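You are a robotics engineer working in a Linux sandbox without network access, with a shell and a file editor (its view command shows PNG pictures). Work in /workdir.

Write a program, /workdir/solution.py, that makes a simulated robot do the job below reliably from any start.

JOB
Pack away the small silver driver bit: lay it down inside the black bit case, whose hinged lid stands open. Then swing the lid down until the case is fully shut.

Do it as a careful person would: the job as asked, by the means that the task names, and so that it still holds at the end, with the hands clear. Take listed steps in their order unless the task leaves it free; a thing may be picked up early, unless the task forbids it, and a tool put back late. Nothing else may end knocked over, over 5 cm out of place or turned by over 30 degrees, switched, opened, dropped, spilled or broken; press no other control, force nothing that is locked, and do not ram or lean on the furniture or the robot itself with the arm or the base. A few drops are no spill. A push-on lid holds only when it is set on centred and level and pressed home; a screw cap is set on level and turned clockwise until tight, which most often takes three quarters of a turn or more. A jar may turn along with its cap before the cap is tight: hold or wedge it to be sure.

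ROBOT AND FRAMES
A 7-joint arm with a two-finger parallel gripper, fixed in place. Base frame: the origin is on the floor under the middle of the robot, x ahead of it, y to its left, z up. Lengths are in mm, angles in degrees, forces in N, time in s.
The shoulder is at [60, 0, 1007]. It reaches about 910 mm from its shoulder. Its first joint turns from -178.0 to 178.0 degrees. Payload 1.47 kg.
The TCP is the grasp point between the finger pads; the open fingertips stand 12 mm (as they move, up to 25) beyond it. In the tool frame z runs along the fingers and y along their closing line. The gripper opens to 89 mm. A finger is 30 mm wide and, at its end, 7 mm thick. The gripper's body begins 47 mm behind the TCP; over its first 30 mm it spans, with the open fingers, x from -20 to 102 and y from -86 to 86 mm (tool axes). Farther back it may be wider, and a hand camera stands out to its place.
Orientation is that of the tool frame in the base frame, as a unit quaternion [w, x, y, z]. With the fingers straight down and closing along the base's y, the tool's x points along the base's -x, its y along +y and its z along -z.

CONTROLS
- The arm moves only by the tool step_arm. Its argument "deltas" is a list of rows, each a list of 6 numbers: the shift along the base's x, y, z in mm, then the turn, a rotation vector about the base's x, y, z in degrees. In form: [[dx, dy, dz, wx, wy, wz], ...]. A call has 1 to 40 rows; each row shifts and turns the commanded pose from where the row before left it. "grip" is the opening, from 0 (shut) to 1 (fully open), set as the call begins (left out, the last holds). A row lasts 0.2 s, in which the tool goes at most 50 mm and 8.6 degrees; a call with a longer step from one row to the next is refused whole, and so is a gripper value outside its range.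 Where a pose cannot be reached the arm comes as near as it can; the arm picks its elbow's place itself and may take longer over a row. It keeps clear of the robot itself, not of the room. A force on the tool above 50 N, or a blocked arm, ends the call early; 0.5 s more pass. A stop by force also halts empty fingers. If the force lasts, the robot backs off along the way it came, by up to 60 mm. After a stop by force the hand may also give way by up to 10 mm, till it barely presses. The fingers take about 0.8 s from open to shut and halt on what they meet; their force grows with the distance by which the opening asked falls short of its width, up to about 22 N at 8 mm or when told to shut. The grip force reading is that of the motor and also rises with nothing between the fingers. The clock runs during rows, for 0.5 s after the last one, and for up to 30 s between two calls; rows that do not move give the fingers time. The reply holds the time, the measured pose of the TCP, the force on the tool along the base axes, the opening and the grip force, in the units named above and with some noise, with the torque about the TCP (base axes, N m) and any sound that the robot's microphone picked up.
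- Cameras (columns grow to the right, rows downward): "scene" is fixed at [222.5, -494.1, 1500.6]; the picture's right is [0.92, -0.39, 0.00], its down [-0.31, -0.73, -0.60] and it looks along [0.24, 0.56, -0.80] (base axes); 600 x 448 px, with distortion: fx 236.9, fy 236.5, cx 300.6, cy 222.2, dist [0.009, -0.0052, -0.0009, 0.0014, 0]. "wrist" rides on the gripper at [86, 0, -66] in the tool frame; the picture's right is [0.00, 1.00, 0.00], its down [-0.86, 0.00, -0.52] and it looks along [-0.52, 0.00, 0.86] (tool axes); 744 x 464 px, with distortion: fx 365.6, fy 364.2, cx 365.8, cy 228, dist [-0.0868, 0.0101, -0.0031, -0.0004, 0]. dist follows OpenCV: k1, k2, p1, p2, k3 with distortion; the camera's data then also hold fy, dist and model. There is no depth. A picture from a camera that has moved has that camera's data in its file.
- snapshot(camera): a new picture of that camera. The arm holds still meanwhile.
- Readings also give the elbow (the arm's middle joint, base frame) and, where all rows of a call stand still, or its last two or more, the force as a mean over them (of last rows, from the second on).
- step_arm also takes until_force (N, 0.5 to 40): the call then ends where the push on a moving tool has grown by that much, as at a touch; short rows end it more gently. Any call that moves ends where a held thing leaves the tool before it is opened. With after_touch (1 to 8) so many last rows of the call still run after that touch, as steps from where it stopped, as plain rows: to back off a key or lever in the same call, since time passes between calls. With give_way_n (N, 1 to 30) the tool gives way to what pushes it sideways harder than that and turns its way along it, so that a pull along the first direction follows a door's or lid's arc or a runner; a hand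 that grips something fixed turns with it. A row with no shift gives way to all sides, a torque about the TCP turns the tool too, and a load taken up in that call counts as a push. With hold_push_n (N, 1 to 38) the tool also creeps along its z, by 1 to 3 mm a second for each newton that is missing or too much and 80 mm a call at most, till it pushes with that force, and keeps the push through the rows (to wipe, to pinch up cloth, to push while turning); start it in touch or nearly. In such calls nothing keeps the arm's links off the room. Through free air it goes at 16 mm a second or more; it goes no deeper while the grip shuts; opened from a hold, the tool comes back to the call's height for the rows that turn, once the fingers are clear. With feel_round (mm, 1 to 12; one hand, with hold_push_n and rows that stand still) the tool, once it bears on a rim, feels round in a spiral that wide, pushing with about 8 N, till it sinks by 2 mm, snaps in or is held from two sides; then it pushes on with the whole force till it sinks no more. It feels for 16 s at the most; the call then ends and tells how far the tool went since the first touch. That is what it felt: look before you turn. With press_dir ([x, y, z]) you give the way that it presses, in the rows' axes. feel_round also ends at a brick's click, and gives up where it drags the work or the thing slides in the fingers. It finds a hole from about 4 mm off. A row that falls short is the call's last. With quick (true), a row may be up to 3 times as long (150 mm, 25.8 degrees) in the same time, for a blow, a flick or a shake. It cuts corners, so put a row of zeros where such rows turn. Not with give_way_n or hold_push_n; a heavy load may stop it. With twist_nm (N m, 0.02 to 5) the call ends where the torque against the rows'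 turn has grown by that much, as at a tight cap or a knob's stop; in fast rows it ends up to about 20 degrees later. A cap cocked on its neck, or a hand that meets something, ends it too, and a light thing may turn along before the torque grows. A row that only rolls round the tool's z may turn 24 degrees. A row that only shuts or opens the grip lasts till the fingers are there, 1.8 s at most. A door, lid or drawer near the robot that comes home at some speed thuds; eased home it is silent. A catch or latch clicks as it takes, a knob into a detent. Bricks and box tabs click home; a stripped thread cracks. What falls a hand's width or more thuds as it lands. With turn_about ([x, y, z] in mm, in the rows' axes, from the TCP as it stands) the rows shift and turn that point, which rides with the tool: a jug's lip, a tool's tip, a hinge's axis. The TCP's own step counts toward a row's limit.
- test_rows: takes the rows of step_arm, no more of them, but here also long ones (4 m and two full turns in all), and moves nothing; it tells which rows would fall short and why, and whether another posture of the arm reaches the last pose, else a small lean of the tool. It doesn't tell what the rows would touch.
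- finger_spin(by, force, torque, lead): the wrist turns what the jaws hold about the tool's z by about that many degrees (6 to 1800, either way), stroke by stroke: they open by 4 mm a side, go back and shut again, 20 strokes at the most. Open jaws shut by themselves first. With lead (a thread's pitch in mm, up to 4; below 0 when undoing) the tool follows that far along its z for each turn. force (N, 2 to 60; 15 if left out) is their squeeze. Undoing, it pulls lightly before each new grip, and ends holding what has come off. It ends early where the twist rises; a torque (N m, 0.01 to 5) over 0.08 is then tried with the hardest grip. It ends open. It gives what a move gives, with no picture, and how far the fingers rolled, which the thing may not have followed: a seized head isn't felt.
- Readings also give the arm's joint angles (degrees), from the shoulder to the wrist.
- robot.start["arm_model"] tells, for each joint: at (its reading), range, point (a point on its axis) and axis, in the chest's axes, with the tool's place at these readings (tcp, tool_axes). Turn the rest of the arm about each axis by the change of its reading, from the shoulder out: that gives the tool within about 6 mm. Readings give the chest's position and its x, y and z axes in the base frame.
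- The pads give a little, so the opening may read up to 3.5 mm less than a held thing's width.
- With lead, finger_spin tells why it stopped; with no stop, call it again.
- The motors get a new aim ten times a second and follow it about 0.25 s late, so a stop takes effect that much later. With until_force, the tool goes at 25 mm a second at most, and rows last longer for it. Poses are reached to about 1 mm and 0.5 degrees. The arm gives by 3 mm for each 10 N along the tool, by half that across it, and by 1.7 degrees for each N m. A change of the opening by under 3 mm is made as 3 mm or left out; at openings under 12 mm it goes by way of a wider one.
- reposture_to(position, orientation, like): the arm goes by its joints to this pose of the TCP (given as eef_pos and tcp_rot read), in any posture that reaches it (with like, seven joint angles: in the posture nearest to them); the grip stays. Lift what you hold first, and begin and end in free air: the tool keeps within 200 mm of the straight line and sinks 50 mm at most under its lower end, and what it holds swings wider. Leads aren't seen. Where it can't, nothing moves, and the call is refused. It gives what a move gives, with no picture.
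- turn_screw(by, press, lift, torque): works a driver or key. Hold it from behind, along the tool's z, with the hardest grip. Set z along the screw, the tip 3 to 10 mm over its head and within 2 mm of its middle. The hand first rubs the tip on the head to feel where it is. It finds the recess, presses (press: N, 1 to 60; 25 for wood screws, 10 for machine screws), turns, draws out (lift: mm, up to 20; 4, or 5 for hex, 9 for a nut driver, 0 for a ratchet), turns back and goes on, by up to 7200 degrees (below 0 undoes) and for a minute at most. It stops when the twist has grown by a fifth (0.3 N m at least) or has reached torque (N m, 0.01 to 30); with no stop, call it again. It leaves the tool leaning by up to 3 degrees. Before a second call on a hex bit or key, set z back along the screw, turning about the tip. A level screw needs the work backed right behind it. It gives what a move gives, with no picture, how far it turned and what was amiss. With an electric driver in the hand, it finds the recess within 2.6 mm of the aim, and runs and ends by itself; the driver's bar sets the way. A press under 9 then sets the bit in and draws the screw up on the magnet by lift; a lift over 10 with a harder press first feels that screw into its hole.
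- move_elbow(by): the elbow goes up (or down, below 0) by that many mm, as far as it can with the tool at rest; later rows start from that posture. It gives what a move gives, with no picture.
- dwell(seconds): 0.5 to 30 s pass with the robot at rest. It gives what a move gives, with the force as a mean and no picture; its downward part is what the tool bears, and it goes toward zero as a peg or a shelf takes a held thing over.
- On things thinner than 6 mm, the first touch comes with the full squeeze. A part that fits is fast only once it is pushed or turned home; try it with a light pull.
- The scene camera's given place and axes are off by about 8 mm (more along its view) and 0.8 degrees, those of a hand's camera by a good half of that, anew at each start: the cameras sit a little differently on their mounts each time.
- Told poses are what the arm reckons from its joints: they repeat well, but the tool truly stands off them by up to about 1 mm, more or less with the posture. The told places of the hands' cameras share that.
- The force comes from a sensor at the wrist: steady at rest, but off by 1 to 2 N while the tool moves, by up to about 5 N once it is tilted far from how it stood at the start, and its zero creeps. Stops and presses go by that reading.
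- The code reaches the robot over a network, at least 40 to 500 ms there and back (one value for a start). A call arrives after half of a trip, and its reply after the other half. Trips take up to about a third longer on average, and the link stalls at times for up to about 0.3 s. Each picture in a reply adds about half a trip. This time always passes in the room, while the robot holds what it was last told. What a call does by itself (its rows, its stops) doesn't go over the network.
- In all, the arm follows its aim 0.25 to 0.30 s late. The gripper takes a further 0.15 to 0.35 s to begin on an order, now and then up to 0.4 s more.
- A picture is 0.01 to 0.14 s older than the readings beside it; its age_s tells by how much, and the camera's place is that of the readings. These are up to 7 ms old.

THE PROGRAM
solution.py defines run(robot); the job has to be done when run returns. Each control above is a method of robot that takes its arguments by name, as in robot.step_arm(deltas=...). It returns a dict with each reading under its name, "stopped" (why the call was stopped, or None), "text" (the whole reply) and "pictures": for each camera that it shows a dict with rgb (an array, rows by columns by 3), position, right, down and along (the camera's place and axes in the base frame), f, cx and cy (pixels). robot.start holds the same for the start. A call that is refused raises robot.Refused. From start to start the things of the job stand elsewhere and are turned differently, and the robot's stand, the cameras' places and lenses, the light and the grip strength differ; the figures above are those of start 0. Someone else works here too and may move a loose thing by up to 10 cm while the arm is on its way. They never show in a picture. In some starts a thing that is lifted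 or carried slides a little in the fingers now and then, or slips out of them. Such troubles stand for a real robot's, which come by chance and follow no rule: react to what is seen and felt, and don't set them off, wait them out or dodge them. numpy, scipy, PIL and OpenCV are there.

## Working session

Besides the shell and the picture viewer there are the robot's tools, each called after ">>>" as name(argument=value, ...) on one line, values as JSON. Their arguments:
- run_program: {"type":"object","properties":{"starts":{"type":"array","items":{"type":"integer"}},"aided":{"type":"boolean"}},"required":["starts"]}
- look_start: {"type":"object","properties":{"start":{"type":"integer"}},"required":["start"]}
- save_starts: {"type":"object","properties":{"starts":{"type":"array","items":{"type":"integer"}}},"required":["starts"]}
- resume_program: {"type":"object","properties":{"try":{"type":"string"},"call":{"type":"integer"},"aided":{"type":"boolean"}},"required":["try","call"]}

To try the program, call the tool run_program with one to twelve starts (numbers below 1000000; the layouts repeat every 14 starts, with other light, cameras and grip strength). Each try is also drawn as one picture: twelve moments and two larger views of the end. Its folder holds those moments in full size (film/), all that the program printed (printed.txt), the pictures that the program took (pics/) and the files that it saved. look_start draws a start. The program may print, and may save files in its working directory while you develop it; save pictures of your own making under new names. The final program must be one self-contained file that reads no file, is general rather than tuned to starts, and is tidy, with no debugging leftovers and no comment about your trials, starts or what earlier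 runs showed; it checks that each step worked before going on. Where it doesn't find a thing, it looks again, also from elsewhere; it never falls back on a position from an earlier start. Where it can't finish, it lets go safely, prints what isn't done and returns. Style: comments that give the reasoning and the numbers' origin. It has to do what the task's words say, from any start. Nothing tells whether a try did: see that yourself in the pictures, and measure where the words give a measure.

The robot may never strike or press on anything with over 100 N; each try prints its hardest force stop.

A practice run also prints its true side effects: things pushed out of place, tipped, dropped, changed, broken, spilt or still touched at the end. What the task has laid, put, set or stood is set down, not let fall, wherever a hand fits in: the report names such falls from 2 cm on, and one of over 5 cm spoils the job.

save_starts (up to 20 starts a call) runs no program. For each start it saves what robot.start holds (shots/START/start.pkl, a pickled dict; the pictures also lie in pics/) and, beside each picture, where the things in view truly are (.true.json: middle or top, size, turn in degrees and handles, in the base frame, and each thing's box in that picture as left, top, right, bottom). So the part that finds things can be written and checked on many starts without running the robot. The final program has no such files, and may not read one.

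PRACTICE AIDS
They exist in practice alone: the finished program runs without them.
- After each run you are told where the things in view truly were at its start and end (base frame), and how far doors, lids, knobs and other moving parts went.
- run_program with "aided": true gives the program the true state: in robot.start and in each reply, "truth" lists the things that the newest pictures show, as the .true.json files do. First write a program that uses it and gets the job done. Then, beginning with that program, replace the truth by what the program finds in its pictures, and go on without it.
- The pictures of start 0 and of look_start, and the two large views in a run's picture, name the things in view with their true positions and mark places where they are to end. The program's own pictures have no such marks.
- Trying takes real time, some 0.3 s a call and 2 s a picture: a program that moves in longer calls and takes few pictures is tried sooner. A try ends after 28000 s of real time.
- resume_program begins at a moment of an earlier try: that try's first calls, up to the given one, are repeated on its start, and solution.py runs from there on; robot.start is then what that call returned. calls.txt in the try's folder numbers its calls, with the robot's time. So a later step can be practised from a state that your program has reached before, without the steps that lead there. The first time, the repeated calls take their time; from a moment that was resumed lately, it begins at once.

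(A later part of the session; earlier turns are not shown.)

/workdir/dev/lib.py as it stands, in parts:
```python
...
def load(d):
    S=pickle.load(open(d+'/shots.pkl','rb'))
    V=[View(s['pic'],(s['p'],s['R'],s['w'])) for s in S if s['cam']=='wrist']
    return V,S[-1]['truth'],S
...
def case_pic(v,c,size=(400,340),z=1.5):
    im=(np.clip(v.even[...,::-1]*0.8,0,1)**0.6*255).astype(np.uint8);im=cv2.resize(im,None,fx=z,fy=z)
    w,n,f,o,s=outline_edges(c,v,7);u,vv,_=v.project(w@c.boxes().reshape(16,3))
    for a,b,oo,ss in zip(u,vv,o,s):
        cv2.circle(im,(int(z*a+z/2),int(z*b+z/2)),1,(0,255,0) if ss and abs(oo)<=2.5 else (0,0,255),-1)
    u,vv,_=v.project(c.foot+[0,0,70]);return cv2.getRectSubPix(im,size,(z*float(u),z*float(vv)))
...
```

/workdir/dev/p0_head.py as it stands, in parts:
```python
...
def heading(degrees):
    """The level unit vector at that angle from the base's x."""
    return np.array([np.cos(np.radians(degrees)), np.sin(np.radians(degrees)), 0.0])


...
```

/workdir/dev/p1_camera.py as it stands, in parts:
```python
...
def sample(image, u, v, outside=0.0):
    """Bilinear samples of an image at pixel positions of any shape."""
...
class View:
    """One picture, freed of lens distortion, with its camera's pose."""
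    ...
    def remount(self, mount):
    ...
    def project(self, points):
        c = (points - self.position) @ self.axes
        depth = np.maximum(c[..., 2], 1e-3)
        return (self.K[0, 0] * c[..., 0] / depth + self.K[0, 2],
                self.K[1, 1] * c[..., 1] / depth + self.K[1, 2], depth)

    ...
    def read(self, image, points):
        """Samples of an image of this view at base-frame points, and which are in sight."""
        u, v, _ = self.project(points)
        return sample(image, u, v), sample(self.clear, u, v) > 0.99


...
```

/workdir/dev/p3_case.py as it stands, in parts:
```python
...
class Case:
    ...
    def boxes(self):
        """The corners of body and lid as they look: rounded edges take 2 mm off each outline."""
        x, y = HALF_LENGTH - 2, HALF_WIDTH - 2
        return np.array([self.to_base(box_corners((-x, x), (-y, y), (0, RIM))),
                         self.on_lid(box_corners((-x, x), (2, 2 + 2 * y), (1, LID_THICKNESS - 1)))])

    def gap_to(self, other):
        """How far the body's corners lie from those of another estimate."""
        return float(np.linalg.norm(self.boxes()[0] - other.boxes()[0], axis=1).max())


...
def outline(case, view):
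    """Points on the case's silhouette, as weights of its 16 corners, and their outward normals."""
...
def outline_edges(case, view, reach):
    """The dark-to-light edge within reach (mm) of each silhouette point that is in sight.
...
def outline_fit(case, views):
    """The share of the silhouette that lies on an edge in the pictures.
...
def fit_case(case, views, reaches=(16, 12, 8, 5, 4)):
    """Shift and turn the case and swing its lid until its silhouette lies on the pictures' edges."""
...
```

>>> run_program(starts=[103,104,105,106,107,108], aided=true)

```text
start 103: the program ran to its end; ended at 216 s after 84 calls; force stops 0; side effects: none; picture: runs/016_start103/film.png
truly, at the start (base frame, mm): driver bit middle [468.0, -451.0, 918.0], turned 156.0 degrees; bit case top [523.0, -293.0, 919.0], turned -69.0 degrees; bit case lid middle [575.0, -273.0, 1016.0], turned to 90.1 degrees (shut 0.0, open 105.0); bit case middle [523.0, -293.0, 940.0], turned -69.0 degrees
truly, at the end (base frame, mm): bit case lid middle [522.0, -294.0, 972.0], turned to -0.0 degrees (shut 0.0, open 105.0); bit case middle [523.0, -293.0, 940.0], turned -69.0 degrees; pack five release button middle [366.0, -492.0, 982.0], slid to -0.0 (shut 0.0, open 4.0); pack four release button middle [357.0, -487.0, 948.0], slid to -0.0 (shut 0.0, open 4.0); battery pack middle [326.0, -526.0, 990.0], turned -140.0 degrees; timber wedge middle [705.0, -200.0, 944.0], turned -131.0 degrees; battery charger middle [527.0, -519.0, 944.0], turned -135.0 degrees; battery pack middle [322.0, -527.0, 940.0], turned -131.0 degrees
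truly, parts that move: bit case lid turns from 0 (shut) to 105 (open) degrees: 90.1 at the start, -0 to 90.1 on the way, -0 at the end; pack five release button slides from 0 (shut) to 4 (open) mm: -0 at the start, -0 to -0 on the way, -0 at the end; pack four release button slides from 0 (shut) to 4 (open) mm: -0 at the start, -0 to -0 on the way, -0 at the end; spray trigger turns from 0 (shut) to 20 (open) degrees: -0 at the start, -0 to -0 on the way, -0 at the end; fixings box latch turns from 0 (shut) to 100 (open) degrees: 0 at the start, 0 to 0 on the way, 0 at the end
bits [0.81, 0.53, 0.47] case 0.76 bench 914.0 [ 1.1 -2.4 -0.9 -0.4  0.2 -0.3]
  ERR case [-0.6 -0.9] 0.5 lid 90.5 bit [0.6 0.1] 0.0
place (0.0, 0.0, 270.0, 6.0, 0.0, 5.4, array([12.3]))
grasp (20.0, 180.0, -12.0, 0.0, 7.0, 0.0, 4.4)
  near [0.85]
  shift [ 0.2 -0.8  0. ] -0.5
  near [0.61, 0.0]
  shift [  2.8 -27.3   0. ] -112.8
  touch 1.3
  width 0.0
SETBACK the fingers shut on nothing
bits [0.81, 0.5, 0.48] case 0.79 bench 914.5 [ 1.4 -3.3  8.6 -0.5  0.1 -0.2]
  ERR case [-0.8 -1.3] 0.2 lid 88.5 bit [0.7 1.9] 0.2
place (0.0, 6.0, 280.0, 6.0, 0.0, 8.1, array([8.1]))
grasp (20.0, 180.0, 0.0, 10.0, 7.0, 0.0, 4.5)
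  near [0.88]
  shift [-1.8 -1.7  0. ] -0.8
  near [0.68]
  shift [-12.3   3.    0. ] -178.5
  touch 0.8
  width 6.4
  lay 4.3 6.4
  near [0.76]
  in case Bit(centre=array([ 516.31520045, -301.7896834 ,  921.675     ]), yaw=392.0, score=0.764218164723728)
push (0, 0, 18.0, 1.2, 0.0)
   [80 step_arm] heard: click
  lid 0.2 [-0.3, -0.1, 0.6]
  shut fit 0.875 0.5233644859813084

start 104: the program ran to its end; ended at 156 s after 58 calls; force stops 0; side effects: none; picture: runs/016_start104/film.png
truly, at the start (base frame, mm): driver bit middle [403.0, -397.0, 918.0], turned 44.0 degrees; bit case top [563.0, -314.0, 919.0], turned -121.0 degrees; bit case lid middle [611.0, -343.0, 1016.0], turned to 90.0 degrees (shut 0.0, open 105.0); spray trigger middle [274.0, -589.0, 1155.0], turned to -0.0 degrees (shut 0.0, open 20.0); pack five release button middle [437.0, -492.0, 982.0], slid to -0.0 (shut 0.0, open 4.0); bit case middle [563.0, -314.0, 940.0], turned -121.0 degrees; battery pack middle [396.0, -526.0, 990.0], turned -140.0 degrees
truly, at the end (base frame, mm): bit case lid middle [562.0, -314.0, 972.0], turned to -0.0 degrees (shut 0.0, open 105.0); bit case middle [563.0, -314.0, 940.0], turned -121.0 degrees; pack five release button middle [437.0, -492.0, 982.0], slid to -0.0 (shut 0.0, open 4.0); battery pack middle [396.0, -526.0, 990.0], turned -140.0 degrees; pack four release button middle [427.0, -487.0, 948.0], slid to -0.0 (shut 0.0, open 4.0); spray trigger middle [274.0, -589.0, 1155.0], turned to -0.0 degrees (shut 0.0, open 20.0); battery charger middle [598.0, -519.0, 944.0], turned -135.0 degrees; battery pack middle [392.0, -527.0, 940.0], turned -131.0 degrees; timber wedge middle [776.0, -200.0, 944.0], turned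 -131.0 degrees
truly, parts that move: bit case lid turns from 0 (shut) to 105 (open) degrees: 90 at the start, -0 to 90 on the way, -0 at the end; spray trigger turns from 0 (shut) to 20 (open) degrees: -0 at the start, -0 to -0 on the way, -0 at the end; pack five release button slides from 0 (shut) to 4 (open) mm: -0 at the start, -0 to -0 on the way, -0 at the end; pack four release button slides from 0 (shut) to 4 (open) mm: -0 at the start, -0 to -0 on the way, -0 at the end; router bit turns from 0 (shut) to 360 (open) degrees: 0 at the start, 0 to 0 on the way, 0 at the end; router switch slides from 0 (shut) to 12 (open) mm: 0 at the start, 0 to 0 on the way, 0 at the end; pack one release button slides from 0 (shut) to 4 (open) mm: -0 at the start, -0 to -0 on the way, -0 at the end
bits [0.82, 0.44, 0.4] case 0.93 bench 914.0 [-1.6 -2.2  0.7  0.2  0.   0.2]
  ERR case [-0.9  0.4] 0.0 lid 90.6 bit [ 0.8 -0.9] -0.8
place (0.0, 6.0, 240.0, 6.0, 0.0, 7.0, array([8.4]))
grasp (20.0, 0.0, 0.0, 0.0, 7.0, 0.0, 1.9)
  near [0.84]
  shift [-0.6 -0.   0. ] -0.8
  near [0.82]
  shift [-0.3 -0.5  0. ] -0.5
  touch 1.2
  width 6.7
  lay 1.9 6.3
  near [0.51]
  in case Bit(centre=array([ 563.60618158, -311.87412925,  921.175     ]), yaw=119.25, score=0.510991899449297)
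push (0, 0, 15.5, 2.4, 9.0)
   [54 step_arm] heard: click
  lid 0.5 [-0.1, -0.2, 0.9]
  shut fit 0.9925925925925926 0.18333333333333332

start 105: the program ran to its end; ended at 164 s after 59 calls; force stops 0; side effects: none; picture: runs/016_start105/film.png
truly, at the start (base frame, mm): driver bit middle [433.0, -377.0, 918.0], turned -133.0 degrees; bit case top [603.0, -384.0, 919.0], turned 131.0 degrees; bit case lid middle [561.0, -421.0, 1016.0], turned to 90.1 degrees (shut 0.0, open 105.0); spray trigger middle [203.0, -589.0, 1155.0], turned to -0.0 degrees (shut 0.0, open 20.0); pack five release button middle [366.0, -492.0, 982.0], slid to -0.0 (shut 0.0, open 4.0); battery pack middle [326.0, -526.0, 990.0], turned -140.0 degrees
truly, at the end (base frame, mm): bit case lid middle [604.0, -384.0, 972.0], turned to -0.0 degrees (shut 0.0, open 105.0); bit case middle [603.0, -384.0, 940.0], turned 131.0 degrees; pack five release button middle [366.0, -492.0, 982.0], slid to -0.0 (shut 0.0, open 4.0); battery charger middle [527.0, -519.0, 944.0], turned -135.0 degrees; hand sander middle [768.0, -335.0, 984.0], turned -130.0 degrees; timber wedge middle [705.0, -200.0, 944.0], turned -131.0 degrees; battery pack middle [326.0, -526.0, 990.0], turned -140.0 degrees; pack four release button middle [356.0, -487.0, 948.0], slid to -0.0 (shut 0.0, open 4.0); drill guide middle [686.0, -566.0, 974.0], turned -135.0 degrees; spray trigger middle [203.0, -589.0, 1155.0], turned to -0.0 degrees (shut 0.0, open 20.0); battery pack middle [322.0, -527.0, 940.0], turned -131.0 degrees; flat carpenter pencil middle [590.0, -683.0, 1007.0], turned -135.0 degrees
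truly, parts that move: bit case lid turns from 0 (shut) to 105 (open) degrees: 90.1 at the start, -0 to 90.1 on the way, -0 at the end; spray trigger turns from 0 (shut) to 20 (open) degrees: -0 at the start, -0 to -0 on the way, -0 at the end; pack five release button slides from 0 (shut) to 4 (open) mm: -0 at the start, -0 to -0 on the way, -0 at the end; pack four release button slides from 0 (shut) to 4 (open) mm: -0 at the start, -0 to -0 on the way, -0 at the end; router switch slides from 0 (shut) to 12 (open) mm: 0 at the start, 0 to 0 on the way, 0 at the end; pack one release button slides from 0 (shut) to 4 (open) mm: -0 at the start, -0 to -0 on the way, -0 at the end; router bit turns from 0 (shut) to 360 (open) degrees: 0 at the start, 0 to 0 on the way, 0 at the end
bits [0.81, 0.55, 0.55] case 0.81 bench 913.0 [-1.8 -0.2  0.3 -0.1 -0.1 -0.7]
  ERR case [1.6 0.2] 0.3 lid 90.0 bit [ 2.  -0.8] 1.2
place (0.0, 6.0, 300.0, 6.0, 0.0, 8.9, array([8.4]))
grasp (20.0, 0.0, 0.0, 0.0, 7.0, 0.0, 1.5)
  near [0.84]
  shift [-1.2 -1.1  0. ] -2.5
  near [0.82]
  shift [-1.6 -1.4  0. ] -3.0
  touch 1.7
  width 6.5
   [41 t=104.9] MOVED hinge [937.0, -520.0, 1007.0] -135.0 -> [859.0, -598.0, 1007.0] -135.0 tcp [599.1, -380.9, 1136.4]
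   [42 t=113.0] MOVED hinge [859.0, -598.0, 1007.0] -135.0 -> [937.0, -520.0, 1007.0] -135.0 tcp [602.3, -382.4, 964.7]
   [43 t=114.8] MOVED hinge [937.0, -520.0, 1007.0] -135.0 -> [859.0, -598.0, 1007.0] -135.0 tcp [601.5, -381.9, 947.6]
  lay 2.9 6.5
   [44 t=114.8] MOVED hinge [859.0, -598.0, 1007.0] -135.0 -> [937.0, -520.0, 1007.0] -135.0 tcp [601.5, -381.9, 947.6]
   [49 t=122.3] MOVED hinge [937.0, -520.0, 1007.0] -135.0 -> [859.0, -598.0, 1007.0] -135.0 tcp [599.8, -380.0, 1127.1]
  near [0.78, 0.27, 0.24]
  in case Bit(centre=array([ 605.08002699, -366.81262138,  920.175     ]), yaw=250.0, score=0.7828872887906888)
push (0, 0, 18.0, 1.4, 2.0)
   [55 step_arm] heard: click
   [55 t=154.5] MOVED hinge [859.0, -598.0, 1007.0] -135.0 -> [937.0, -520.0, 1007.0] -135.0 tcp [620.2, -369.7, 1016.1]
  lid 1.1 [0.0, -0.1, 0.5]
  shut fit 0.8163265306122449 0.10989010989010989

start 106: the program ran to its end; ended at 169 s after 59 calls; force stops 0; side effects: none; picture: runs/016_start106/film.png
truly, at the start (base frame, mm): driver bit middle [621.0, -190.0, 918.0], turned -165.0 degrees; bit case top [671.0, 40.0, 919.0], turned 91.0 degrees; bit case lid middle [614.0, 38.0, 1016.0], turned to 90.1 degrees (shut 0.0, open 105.0); spray trigger middle [660.0, -323.0, 1155.0], turned to -0.0 degrees (shut 0.0, open 20.0); spray bottle middle [660.0, -362.0, 1062.0], turned -90.0 degrees; battery pack middle [702.0, -192.0, 990.0], turned -95.0 degrees; pack five release button middle [707.0, -139.0, 982.0], slid to -0.0 (shut 0.0, open 4.0); pack four release button middle [696.0, -142.0, 948.0], slid to -0.0 (shut 0.0, open 4.0); battery pack middle [700.0, -195.0, 940.0], turned -86.0 degrees
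truly, at the end (base frame, mm): bit case lid middle [672.0, 40.0, 972.0], turned to -0.0 degrees (shut 0.0, open 105.0); bit case middle [671.0, 40.0, 940.0], turned 91.0 degrees; pack five release button middle [707.0, -139.0, 982.0], slid to -0.0 (shut 0.0, open 4.0); battery pack middle [702.0, -192.0, 990.0], turned -95.0 degrees; pack four release button middle [696.0, -142.0, 948.0], slid to -0.0 (shut 0.0, open 4.0); battery pack middle [700.0, -195.0, 940.0], turned -86.0 degrees; battery charger middle [840.0, -44.0, 944.0], turned -90.0 degrees; timber wedge middle [740.0, 307.0, 944.0], turned -86.0 degrees
truly, parts that move: bit case lid turns from 0 (shut) to 105 (open) degrees: 90.1 at the start, -0 to 90.1 on the way, -0 at the end; spray trigger turns from 0 (shut) to 20 (open) degrees: -0 at the start, -0 to -0 on the way, -0 at the end; pack five release button slides from 0 (shut) to 4 (open) mm: -0 at the start, -0 to -0 on the way, -0 at the end; pack four release button slides from 0 (shut) to 4 (open) mm: -0 at the start, -0 to -0 on the way, -0 at the end; router bit turns from 0 (shut) to 360 (open) degrees: 0 at the start, 0 to 0 on the way, 0 at the end; router switch slides from 0 (shut) to 12 (open) mm: 0 at the start, 0 to 0 on the way, 0 at the end; pack one release button slides from 0 (shut) to 4 (open) mm: -0 at the start, -0 to -0 on the way, -0 at the end
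bits [0.83, 0.49, 0.43] case 0.85 bench 913.5 [ 0.4  0.4  0.6 -0.2 -0.1  0.1]
  ERR case [ 0.2 -0.3] 0.4 lid 90.3 bit [ 0. -0.] -0.8
place (0.0, 6.0, 260.0, 6.0, 0.0, 6.6, array([10.]))
grasp (20.0, 0.0, -12.0, 5.0, 7.0, 0.0, 5.5)
  near [0.92]
  shift [ 0.4 -0.3  0. ] 0.5
  near [0.95]
  shift [-8.8 -2.2  0. ] 178.5
  touch 1.4
  width 6.4
  lay 1.8 6.4
  near [0.68]
  in case Bit(centre=array([667.05920083,  36.40456007, 920.675     ]), yaw=351.5, score=0.6787657638114718)
push (0, 0, 18.0, 1.2, 0.0)
   [55 step_arm] heard: click
  lid 0.7 [-0.4, -0.2, 0.6]
  shut fit 0.8521739130434782 0.0

start 107: the program ran to its end; ended at 167 s after 58 calls; force stops 0; side effects: none; picture: runs/016_start107/film.png
truly, at the start (base frame, mm): driver bit middle [407.0, -512.0, 918.0], turned -78.0 degrees; bit case top [492.0, -385.0, 919.0], turned -121.0 degrees; bit case lid middle [540.0, -414.0, 1016.0], turned to 90.0 degrees (shut 0.0, open 105.0); spray trigger middle [203.0, -660.0, 1155.0], turned to -0.0 degrees (shut 0.0, open 20.0)
truly, at the end (base frame, mm): bit case lid middle [491.0, -385.0, 972.0], turned to -0.0 degrees (shut 0.0, open 105.0); bit case middle [492.0, -385.0, 940.0], turned -121.0 degrees; pack five release button middle [366.0, -562.0, 982.0], slid to -0.0 (shut 0.0, open 4.0); battery pack middle [326.0, -596.0, 990.0], turned -140.0 degrees; pack four release button middle [357.0, -558.0, 948.0], slid to -0.0 (shut 0.0, open 4.0); spray trigger middle [203.0, -660.0, 1155.0], turned to -0.0 degrees (shut 0.0, open 20.0); timber wedge middle [705.0, -270.0, 944.0], turned -131.0 degrees; battery charger middle [527.0, -590.0, 944.0], turned -135.0 degrees; battery pack middle [322.0, -598.0, 940.0], turned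 -131.0 degrees
truly, parts that move: bit case lid turns from 0 (shut) to 105 (open) degrees: 90 at the start, -0 to 90.1 on the way, -0 at the end; spray trigger turns from 0 (shut) to 20 (open) degrees: -0 at the start, -0 to -0 on the way, -0 at the end; pack five release button slides from 0 (shut) to 4 (open) mm: -0 at the start, -0 to -0 on the way, -0 at the end; pack four release button slides from 0 (shut) to 4 (open) mm: -0 at the start, -0 to -0 on the way, -0 at the end; router switch slides from 0 (shut) to 12 (open) mm: 0 at the start, 0 to 0 on the way, 0 at the end; pack one release button slides from 0 (shut) to 4 (open) mm: -0 at the start, -0 to -0 on the way, -0 at the end
bits [0.84, 0.56, 0.46] case 0.92 bench 915.0 [-1.6  1.7  5.1 -0.2 -0.1  0.3]
  ERR case [-1.1  0.7] 0.1 lid 90.5 bit [0.5 0.2] -0.2
place (0.0, 0.0, 250.0, 6.0, 5.0, 5.5, array([9.3]))
grasp (20.0, 180.0, 0.0, -5.0, 7.0, 0.0, 3.2)
  near [0.91]
  shift [-0.2  0.2  0. ] 0.5
  near [0.62]
  shift [ 1.4 -0.4  0. ] -3.0
  touch 0.5
  width 6.7
  lay 0.4 6.7
  near [0.54]
  in case Bit(centre=array([ 491.57843376, -380.92604889,  922.175     ]), yaw=310.0, score=0.5437662033048822)
push (0, 0, 15.1, 2.2, 7.0)
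   [54 step_arm] heard: click
  lid -0.1 [-0.5, 0.0, 0.5]
  shut fit 1.0 0.12962962962962962

start 108: the program ran to its end; ended at 155 s after 58 calls; force stops 0; side effects: none; picture: runs/016_start108/film.png
truly, at the start (base frame, mm): driver bit middle [453.0, -427.0, 918.0], turned 105.0 degrees; bit case top [584.0, -370.0, 919.0], turned 134.0 degrees; bit case lid middle [543.0, -410.0, 1016.0], turned to 90.1 degrees (shut 0.0, open 105.0); pack five release button middle [402.0, -527.0, 982.0], slid to -0.0 (shut 0.0, open 4.0); battery pack middle [361.0, -561.0, 990.0], turned -140.0 degrees; pack four release button middle [392.0, -522.0, 948.0], slid to -0.0 (shut 0.0, open 4.0); bit case middle [584.0, -370.0, 940.0], turned 134.0 degrees; battery pack middle [357.0, -562.0, 940.0], turned -131.0 degrees
truly, at the end (base frame, mm): bit case lid middle [585.0, -370.0, 972.0], turned to -0.0 degrees (shut 0.0, open 105.0); bit case middle [584.0, -370.0, 940.0], turned 134.0 degrees; pack five release button middle [402.0, -527.0, 982.0], slid to -0.0 (shut 0.0, open 4.0); pack four release button middle [392.0, -522.0, 948.0], slid to -0.0 (shut 0.0, open 4.0); battery pack middle [361.0, -561.0, 990.0], turned -140.0 degrees; timber wedge middle [741.0, -235.0, 944.0], turned -131.0 degrees; battery charger middle [563.0, -554.0, 944.0], turned -135.0 degrees; spray trigger middle [238.0, -625.0, 1155.0], turned to -0.0 degrees (shut 0.0, open 20.0); hand sander middle [804.0, -370.0, 984.0], turned -130.0 degrees; battery pack middle [357.0, -562.0, 940.0], turned -131.0 degrees
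truly, parts that move: bit case lid turns from 0 (shut) to 105 (open) degrees: 90.1 at the start, -0 to 90.1 on the way, -0 at the end; pack five release button slides from 0 (shut) to 4 (open) mm: -0 at the start, -0 to -0 on the way, -0 at the end; pack four release button slides from 0 (shut) to 4 (open) mm: -0 at the start, -0 to -0 on the way, -0 at the end; spray trigger turns from 0 (shut) to 20 (open) degrees: -0 at the start, -0 to -0 on the way, -0 at the end; router switch slides from 0 (shut) to 12 (open) mm: 0 at the start, 0 to 0 on the way, 0 at the end; pack one release button slides from 0 (shut) to 4 (open) mm: -0 at the start, -0 to -0 on the way, -0 at the end; router bit turns from 0 (shut) to 360 (open) degrees: 0 at the start, 0 to 0 on the way, 0 at the end
bits [0.84, 0.42, 0.39] case 0.93 bench 914.0 [-2.6  3.8  4.1 -0.  -0.1 -0.3]
  ERR case [-1.7 -1.4] -0.5 lid 90.2 bit [-1.9 -1. ] -1.0
place (0.0, 0.0, 260.0, 6.0, 0.0, 5.5, array([10.]))
grasp (20.0, 180.0, 0.0, 0.0, 7.0, 0.0, 1.6)
  near [0.77]
  shift [-0.5 -0.9  0. ] -0.5
  near [0.76, 0.7]
  shift [ 2.2 -2.   0. ] 3.0
  touch 1.2
  width 6.4
  lay 2.0 6.4
  near [0.77, 0.21]
  in case Bit(centre=array([ 587.95038681, -366.66409721,  921.175     ]), yaw=210.25, score=0.7723906325819985)
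push (0, 0, 17.5, 1.3, 0.0)
   [54 step_arm] heard: click
  lid 0.5 [0.1, 0.2, 1.0]
  shut fit 0.9333333333333333 0.16842105263157894
```

View /workdir/runs/016_start103/film.png

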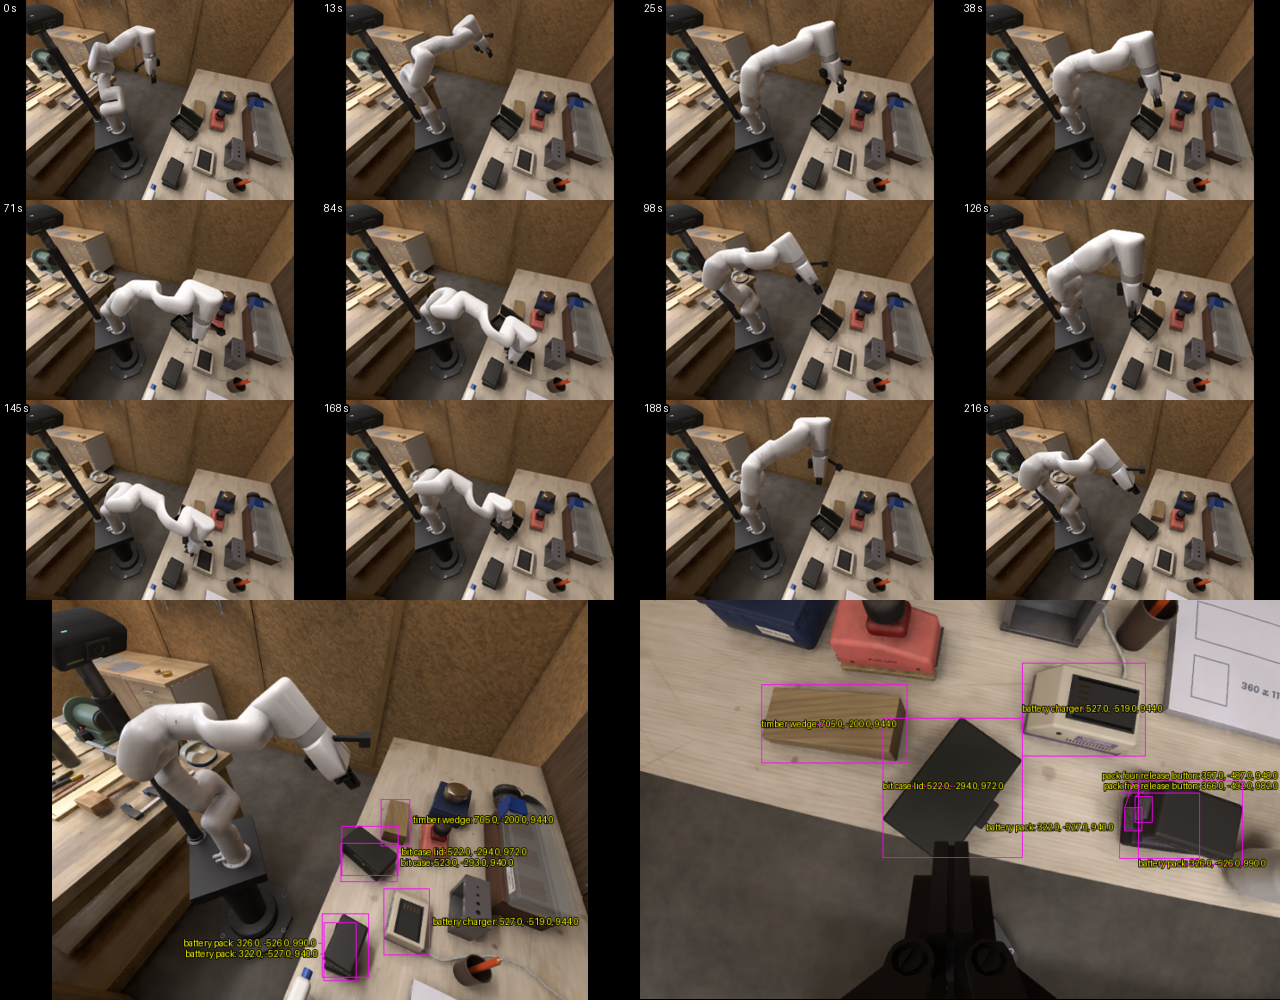

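```bash
cd /workdir; ls runs/016_start103 runs/016_start103/pics; cat dev/lib.py dev/mont.py; cat runs/016_start103/calls.txt | cut -c1-150 | sed -n 20,45p
```

```text
runs/016_start103:
calls.txt
film
film.png
pics
printed.txt
rec.pkl
solution.py

runs/016_start103/pics:
000_scene.json
000_scene.png
000_wrist.json
000_wrist.png
005_wrist.json
005_wrist.png
007_wrist.json
007_wrist.png
010_wrist.json
010_wrist.png
012_wrist.json
012_wrist.png
014_wrist.json
014_wrist.png
018_wrist.json
018_wrist.png
020_wrist.json
020_wrist.png
022_wrist.json
022_wrist.png
025_wrist.json
025_wrist.png
027_wrist.json
027_wrist.png
029_wrist.json
029_wrist.png
032_wrist.json
032_wrist.png
038_wrist.json
038_wrist.png
041_wrist.json
041_wrist.png
051_wrist.json
051_wrist.png
054_wrist.json
054_wrist.png
056_wrist.json
056_wrist.png
058_wrist.json
058_wrist.png
061_wrist.json
061_wrist.png
063_wrist.json
063_wrist.png
065_wrist.json
065_wrist.png
071_wrist.json
071_wrist.png
074_wrist.json
074_wrist.png
081_wrist.json
081_wrist.png
083_wrist.json
083_wrist.png
087_wrist.json
087_wrist.png
090_wrist.json
090_wrist.png
093_wrist.json
093_wrist.png
099_wrist.json
099_wrist.png
105_wrist.json
105_wrist.png
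import glob,pickle,time,sys
for f in sorted(glob.glob('/workdir/dev/p[0-9]_*.py')): exec(compile(open(f).read(),f,'exec'))
SETS=sorted(glob.glob('/workdir/runs/00[56]_start*'),key=lambda s:int(s.split('start')[1]))
def load(d):
    S=pickle.load(open(d+'/shots.pkl','rb'))
    V=[View(s['pic'],(s['p'],s['R'],s['w'])) for s in S if s['cam']=='wrist']
    return V,S[-1]['truth'],S
MOUNTS=pickle.load(open('/workdir/dev/mounts.pkl','rb'))
def ready(d):
    V,T,S=load(d)
    for v in V:v.remount(MOUNTS[d])
    even_out(V,915.)
    return V,T,S
def colour(h,lo=-20,hi=200):
    return cv2.applyColorMap(np.clip((np.nan_to_num(h,nan=-999)-915-lo)/(hi-lo)*255,0,255).astype(np.uint8),cv2.COLORMAP_TURBO)
def draw_truth(im,g,T,sc=1):
    for n,t in T.items():
        if 'centre' in t and 'size' in t:
            a=heading(t['yaw'])*t['size'][0]/2;b=heading(t['yaw']+90)*t['size'][1]/2;c=np.array(t['centre'])
            P=np.array([c+a+b,c+a-b,c-a-b,c-a+b]);u,v=g.index(P)
            cv2.polylines(im,[((np.c_[u,v]+.5)*sc).astype(np.int32)],True,(255,255,255),1)
def case_pic(v,c,size=(400,340),z=1.5):
    im=(np.clip(v.even[...,::-1]*0.8,0,1)**0.6*255).astype(np.uint8);im=cv2.resize(im,None,fx=z,fy=z)
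    w,n,f,o,s=outline_edges(c,v,7);u,vv,_=v.project(w@c.boxes().reshape(16,3))
    for a,b,oo,ss in zip(u,vv,o,s):
        cv2.circle(im,(int(z*a+z/2),int(z*b+z/2)),1,(0,255,0) if ss and abs(oo)<=2.5 else (0,0,255),-1)
    u,vv,_=v.project(c.foot+[0,0,70]);return cv2.getRectSubPix(im,size,(z*float(u),z*float(vv)))
TOPS=pickle.load(open('/workdir/dev/tops.pkl','rb'))
def ready_h(d):
    V,T,S=ready(d)
    for v,h in zip(V,TOPS[d][2]): v.heights=h
    return V,T,S
import sys,cv2,numpy as np
# mont.py out cols scale files...
out,cols,sc=sys.argv[1],int(sys.argv[2]),float(sys.argv[3])
ims=[cv2.imread(f) for f in sys.argv[4:]]
ims=[cv2.resize(i,None,fx=sc,fy=sc,interpolation=cv2.INTER_AREA if sc<1 else cv2.INTER_CUBIC) for i in ims]
h=max(i.shape[0] for i in ims);w=max(i.shape[1] for i in ims)
rows=-(-len(ims)//cols);W=np.zeros((rows*h,cols*w,3),np.uint8)
for k,i in enumerate(ims):
    y,x=k//cols*h,k%cols*w;W[y:y+i.shape[0],x:x+i.shape[1]]=i
    cv2.putText(W,'/'.join(sys.argv[4+k].split('/')[-3:]),(x+3,y+12),0,0.4,(0,255,255),1)
cv2.imwrite(out,W)
20 31.8 s snapshot
21 33.9 s reposture_to
22 34.1 s snapshot
23 36.3 s reposture_to
24 36.5 s snapshot
25 38.1 s reposture_to
26 38.3 s snapshot
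27 59.5 s reposture_to
28 62.0 s step_arm
29 71.0 s step_arm
30 71.1 s snapshot
31 78.4 s step_arm
32 78.6 s snapshot
33 80.9 s step_arm
34 82.8 s step_arm
35 83.9 s step_arm
36 86.8 s step_arm
37 92.1 s step_arm
38 94.8 s step_arm
39 96.1 s reposture_to
40 96.3 s snapshot
41 98.4 s reposture_to
42 98.5 s snapshot
43 100.0 s reposture_to
44 100.1 s snapshot
45 101.6 s reposture_to
```

```bash
cd /workdir; cat > /tmp/recs.py <<'E'
import glob,pickle
exec(open('/workdir/dev/lib.py').read())
def recviews(rec):
    out=[]
    for pic,hand,col in rec['views']:
        v=View(pic,hand);v.remount(rec['mount']);v.even=(v.rgb/col).astype(np.float32);out.append(v)
    return out
def recs(pat): 
    for d in sorted(glob.glob('/workdir/runs/'+pat)):
        try: yield d,pickle.load(open(d+'/rec.pkl','rb'))
        except FileNotFoundError: pass
def sheet(ims,cols,path):
    h=max(i.shape[0] for i in ims);w=max(i.shape[1] for i in ims);rows=-(-len(ims)//cols);W=np.zeros((rows*h,cols*w,3),np.uint8)
    for k,i in enumerate(ims): W[k//cols*h:k//cols*h+i.shape[0],k%cols*w:k%cols*w+i.shape[1]]=i
    cv2.imwrite(path,W)
E
cp /tmp/recs.py dev/recs.py
cat > /tmp/a.py <<'E'
exec(open('/workdir/dev/recs.py').read())
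ims=[]
for d,R in recs('01[56]_*'):
    for r in R:
        if r['tag']=='glance':
            v=recviews(r)[0]
            if 14<v.hand[2]<25 and v.hand[0][2]<1000:
                im=v.rgb[...,::-1].copy(); im[v.clear==0]=im[v.clear==0]//2+np.array([60,0,0],np.uint8)
                b=r['bit'];P=np.array([b['centre']-18.5*heading(b['yaw']),b['centre']+31.5*heading(b['yaw'])]);u,w,_=v.project(P)
                for a,c in zip(u,w): cv2.circle(im,(int(a),int(c)),3,(0,0,255),1)
                im=im[60:400,200:540].copy();cv2.putText(im,d[-3:],(3,14),0,.5,(0,255,255));ims.append(im)
sheet(ims,4,'/tmp/o.png')
E
python /tmp/a.py
```

```text
(no output)
```

View /tmp/o.png

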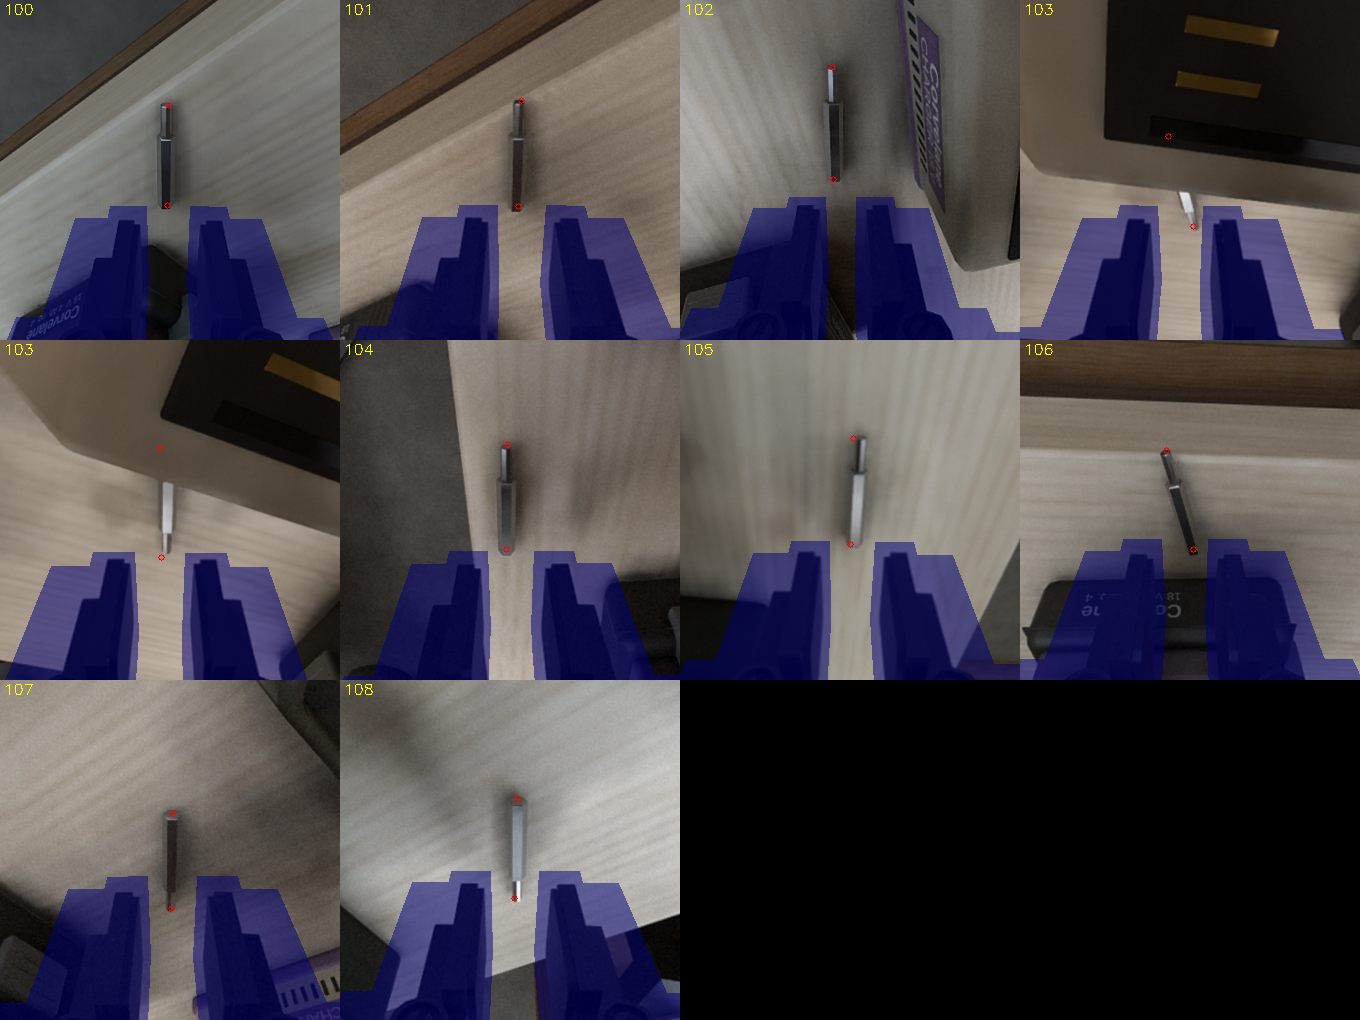

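```bash
cd /workdir; cat > /tmp/a.py <<'E'
exec(open('/workdir/dev/recs.py').read())
rng=np.random.default_rng(0)
ims=[]
for d,R in recs('01[56]_*'):
    line=d[-3:]
    for r in R:
        if r['tag'] in('glance','laid'):
          for v in recviews(r):
            c=Case(**r['case'])
            e=outline_edges(c,v,7);n=len(e[3]);clear=(e[4]>0.15).sum()
            f=outline_fit(c,[v])
            fs=[outline_fit(Case(c.foot+rng.uniform(15,100)*heading(rng.uniform(0,360)),c.yaw+rng.normal()*5,c.lid),[v]) for _ in range(12)]
            line+=' | z%d n%d/%d %.2f/%.2f'%(v.hand[0][2]-940,clear,n,f,max(fs))
            if d[-3:] in('102','104','107'):
                ims.append(cv2.resize(case_pic(v,c,(744,464),1.0) if 0 else (lambda im:im)(None) if 0 else v.rgb[...,::-1].copy(),None,fx=.5,fy=.5))
                w=e[0];u,vv,_=v.project(w@c.boxes().reshape(16,3))
                for a,b,oo,ss in zip(u,vv,e[3],e[4]): cv2.circle(ims[-1],(int(a/2),int(b/2)),1,(255,255,0) if ss<=.15 else (0,255,0) if abs(oo)<=2.5 else (0,0,255),-1)
    print(line)
sheet(ims,4,'/tmp/o.png')
E
python /tmp/a.py
```

```text
100 | z187 n9/9 0.30/0.00 | z35 n0/0 0.00/0.00 | z92 n0/0 0.00/0.00 | z93 n34/69 0.66/0.35 | z6 n24/37 0.79/0.57 | z107 n32/66 0.65/0.36 | z187 n33/72 0.63/0.29 | z189 n27/75 0.53/0.25
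101 | z189 n34/34 1.00/0.17 | z36 n0/0 0.00/0.00 | z94 n0/0 0.00/0.07 | z94 n49/66 0.77/0.29 | z7 n26/27 0.87/0.07 | z109 n46/66 0.68/0.45 | z189 n54/67 0.78/0.58 | z190 n28/55 0.67/0.10
102 | z186 n0/0 0.00/0.10 | z36 n0/0 0.00/0.00 | z195 n0/0 0.00/0.00 | z197 n65/65 0.94/0.39 | z8 n0/0 0.00/0.03 | z107 n59/65 0.89/0.42 | z188 n65/65 0.95/0.28 | z187 n23/55 0.59/0.13
103 | z188 n19/62 0.47/0.08 | z35 n0/0 0.00/0.03 | z190 n6/40 0.00/0.10 | z35 n0/0 0.00/0.00 | z78 n0/0 0.00/0.07 | z78 n58/77 0.31/0.49 | z10 n19/28 0.60/0.57 | z108 n55/76 0.23/0.14 | z188 n50/64 0.54/0.42 | z189 n25/57 0.12/0.26
104 | z188 n0/0 0.00/0.00 | z35 n0/0 0.00/0.00 | z93 n0/0 0.00/0.00 | z92 n53/67 0.88/0.27 | z7 n28/28 0.93/0.10 | z108 n52/66 0.86/0.25 | z188 n58/70 0.91/0.28 | z187 n32/56 0.70/0.23
105 | z188 n45/76 0.56/0.31 | z34 n4/17 0.03/0.07 | z195 n55/83 0.64/0.22 | z196 n47/65 0.84/0.40 | z7 n5/27 0.17/0.03 | z107 n43/62 0.82/0.17 | z187 n47/67 0.81/0.20 | z188 n61/85 0.82/0.24
106 | z189 n51/52 0.99/0.52 | z35 n10/10 0.33/0.00 | z182 n50/51 0.99/0.77 | z182 n30/85 0.52/0.54 | z7 n2/31 0.07/0.03 | z108 n30/79 0.55/0.31 | z188 n29/83 0.52/0.11 | z187 n35/66 0.61/0.18
107 | z189 n32/33 0.74/0.13 | z36 n0/0 0.00/0.00 | z63 n0/0 0.00/0.03 | z64 n50/67 0.85/0.20 | z8 n32/32 1.00/0.07 | z108 n53/67 0.88/0.28 | z189 n53/67 0.88/0.17 | z189 n31/49 0.75/0.09
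108 | z188 n57/88 0.66/0.32 | z35 n0/0 0.00/0.00 | z197 n48/70 0.68/0.58 | z198 n31/72 0.60/0.52 | z7 n11/29 0.37/0.43 | z108 n42/75 0.65/0.11 | z187 n37/73 0.58/0.17 | z188 n57/68 0.91/0.19
```

View /tmp/o.png

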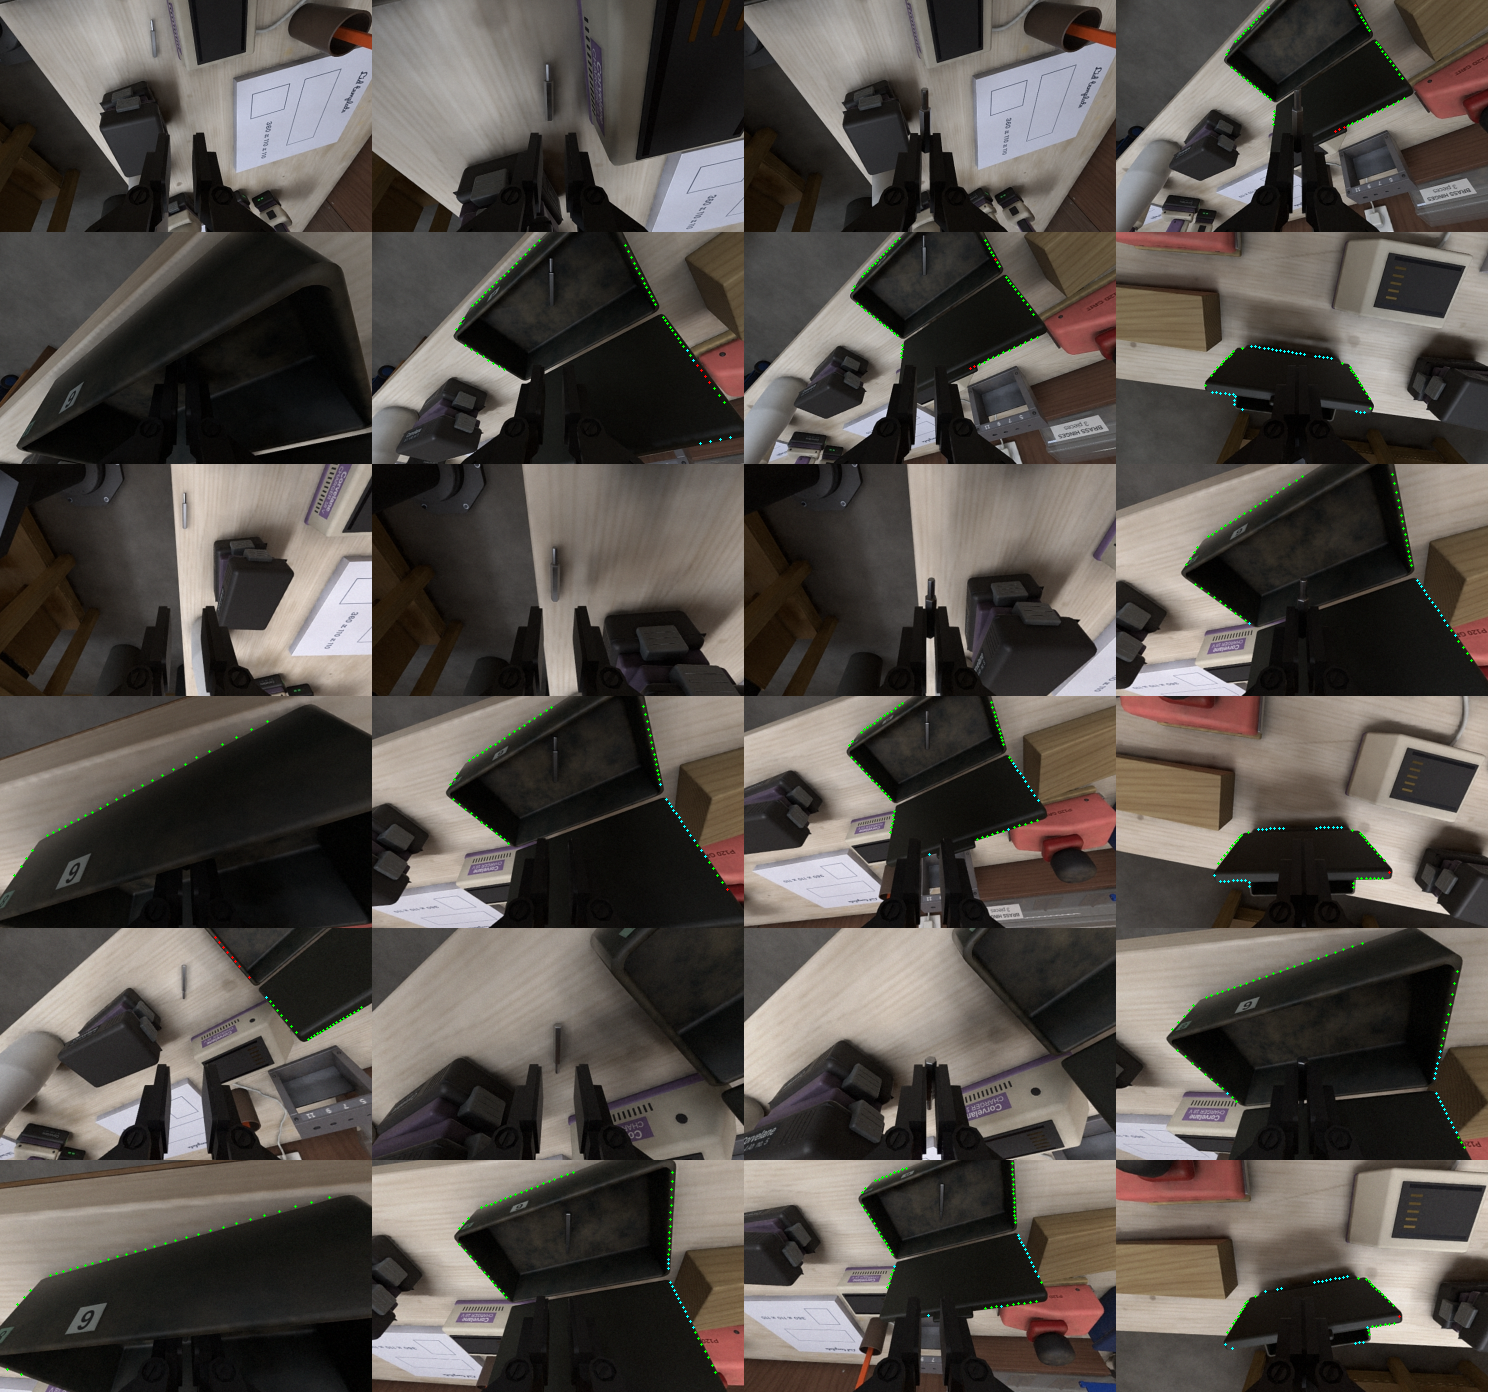

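```bash
cd /workdir; cat > /tmp/a.py <<'E'
exec(open('/workdir/dev/recs.py').read())
rng=np.random.default_rng(0)
def bare(case,view):
    w,n=outline(case,view)
    if not len(w): return 0,0
    u,v,depth=view.project(w@case.boxes().reshape(16,3))
    steps=np.array([-5,-7.5,-10])
    us,vs=(a[:,None]+np.outer(n[:,k]*view.K[0,0]/depth,steps) for k,a in enumerate((u,v)))
    ok=sample(view.clear,us,vs).min(1)>.99
    sh=sample(view.even.mean(2),us,vs)
    return int((sh[ok,:2].min(1)>0.5).sum()),int(ok.sum())
miss={}
for d,R in recs('01[56]_*'):
    line=d[-3:]
    first=[r for r in R if r['tag']=='survey'][0]
    for r in R:
        if r['tag'] in('glance','laid'):
          r['mount']=first['mount']
          for v in recviews(r):
            if v.hand[0][2]<1000: continue
            c=Case(**first['case'])
            b,n=bare(c,v)
            if n<25: continue
            f=fit_case(c,[v],(8,5,4))
            res=[]
            for _ in range(10):
                dd=rng.uniform(10,100);c2=Case(c.foot+dd*heading(rng.uniform(0,360)),c.yaw+rng.normal()*5,c.lid)
                b2,n2=bare(c2,v);f2=fit_case(c2,[v],(8,5,4))
                if n2>=25: res.append((dd,b2,f2.fit,f2.gap_to(c2)))
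            res=np.array(res)
            line+=' | z%d %d/%d %.2f g%.1f l%.0f'%(v.hand[0][2]-940,b,n,f.fit,f.gap_to(c),f.lid)
            if len(res):
                m=(res[:,1]<6)&(res[:,2]>.4)&(res[:,3]<6)
                miss.setdefault('both',[]).extend(m);miss.setdefault('bare',[]).extend(res[:,1]<6);miss.setdefault('fit',[]).extend((res[:,2]>.4)&(res[:,3]<6))
                if m.any(): line+=' MISS%s'%res[m][:,0].round()
    print(line)
print({k:np.mean(v) for k,v in miss.items()})
E
time python /tmp/a.py
```

```text
100 | z93 0/73 0.63 g1.5 l91 | z107 0/76 0.66 g0.7 l91 MISS[72.] | z187 0/78 0.63 g0.8 l90 | z189 0/75 0.53 g1.1 l91
101 | z189 0/35 1.00 g0.6 l91 MISS[21.] | z94 0/72 0.85 g1.7 l90 | z109 0/77 0.83 g3.5 l91 | z189 0/73 0.89 g3.4 l91 | z190 0/55 0.68 g1.8 l89
102 | z197 0/71 0.94 g1.0 l92 | z107 0/73 0.94 g1.3 l91 | z188 0/71 0.95 g1.2 l91 | z187 0/61 0.59 g1.4 l90
103 | z188 0/62 0.46 g1.5 l91 | z190 0/46 0.40 g1.5 l91 | z78 0/81 0.88 g1.7 l90 | z108 0/86 0.82 g1.6 l91 | z188 0/78 0.82 g2.2 l91 | z189 0/58 0.55 g1.6 l90
104 | z92 0/74 0.89 g0.9 l90 | z108 0/78 0.86 g0.9 l90 | z188 0/76 0.89 g0.7 l91 | z187 0/54 0.73 g1.9 l90
105 | z188 0/78 0.59 g2.1 l89 | z195 0/86 0.64 g2.4 l90 | z196 0/72 0.84 g1.8 l91 | z107 0/74 0.82 g1.6 l90 | z187 0/72 0.81 g1.5 l90 | z188 0/96 0.82 g0.3 l90
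106 | z189 0/52 0.99 g0.8 l90 | z182 0/51 0.99 g1.0 l90 | z182 0/88 0.53 g0.7 l90 | z108 0/81 0.56 g1.5 l91 | z188 0/86 0.52 g1.3 l90 | z187 0/66 0.61 g1.3 l90
107 | z189 0/36 0.96 g4.5 l90 | z64 0/75 0.86 g0.4 l91 | z108 0/73 0.89 g1.1 l90 | z189 0/75 0.88 g1.8 l91 | z189 0/55 0.78 g1.3 l90
108 | z188 0/95 0.68 g1.5 l91 | z197 0/81 0.68 g2.7 l88 | z198 0/86 0.60 g0.9 l90 | z108 0/83 0.68 g2.2 l90 | z187 0/87 0.56 g0.8 l90 MISS[14.] | z188 0/81 0.90 g1.7 l90
{'both': np.float64(0.006607929515418502), 'bare': np.float64(0.1828193832599119), 'fit': np.float64(0.00881057268722467)}
real	0m31.085s
user	0m31.300s
sys	0m0.220s
```

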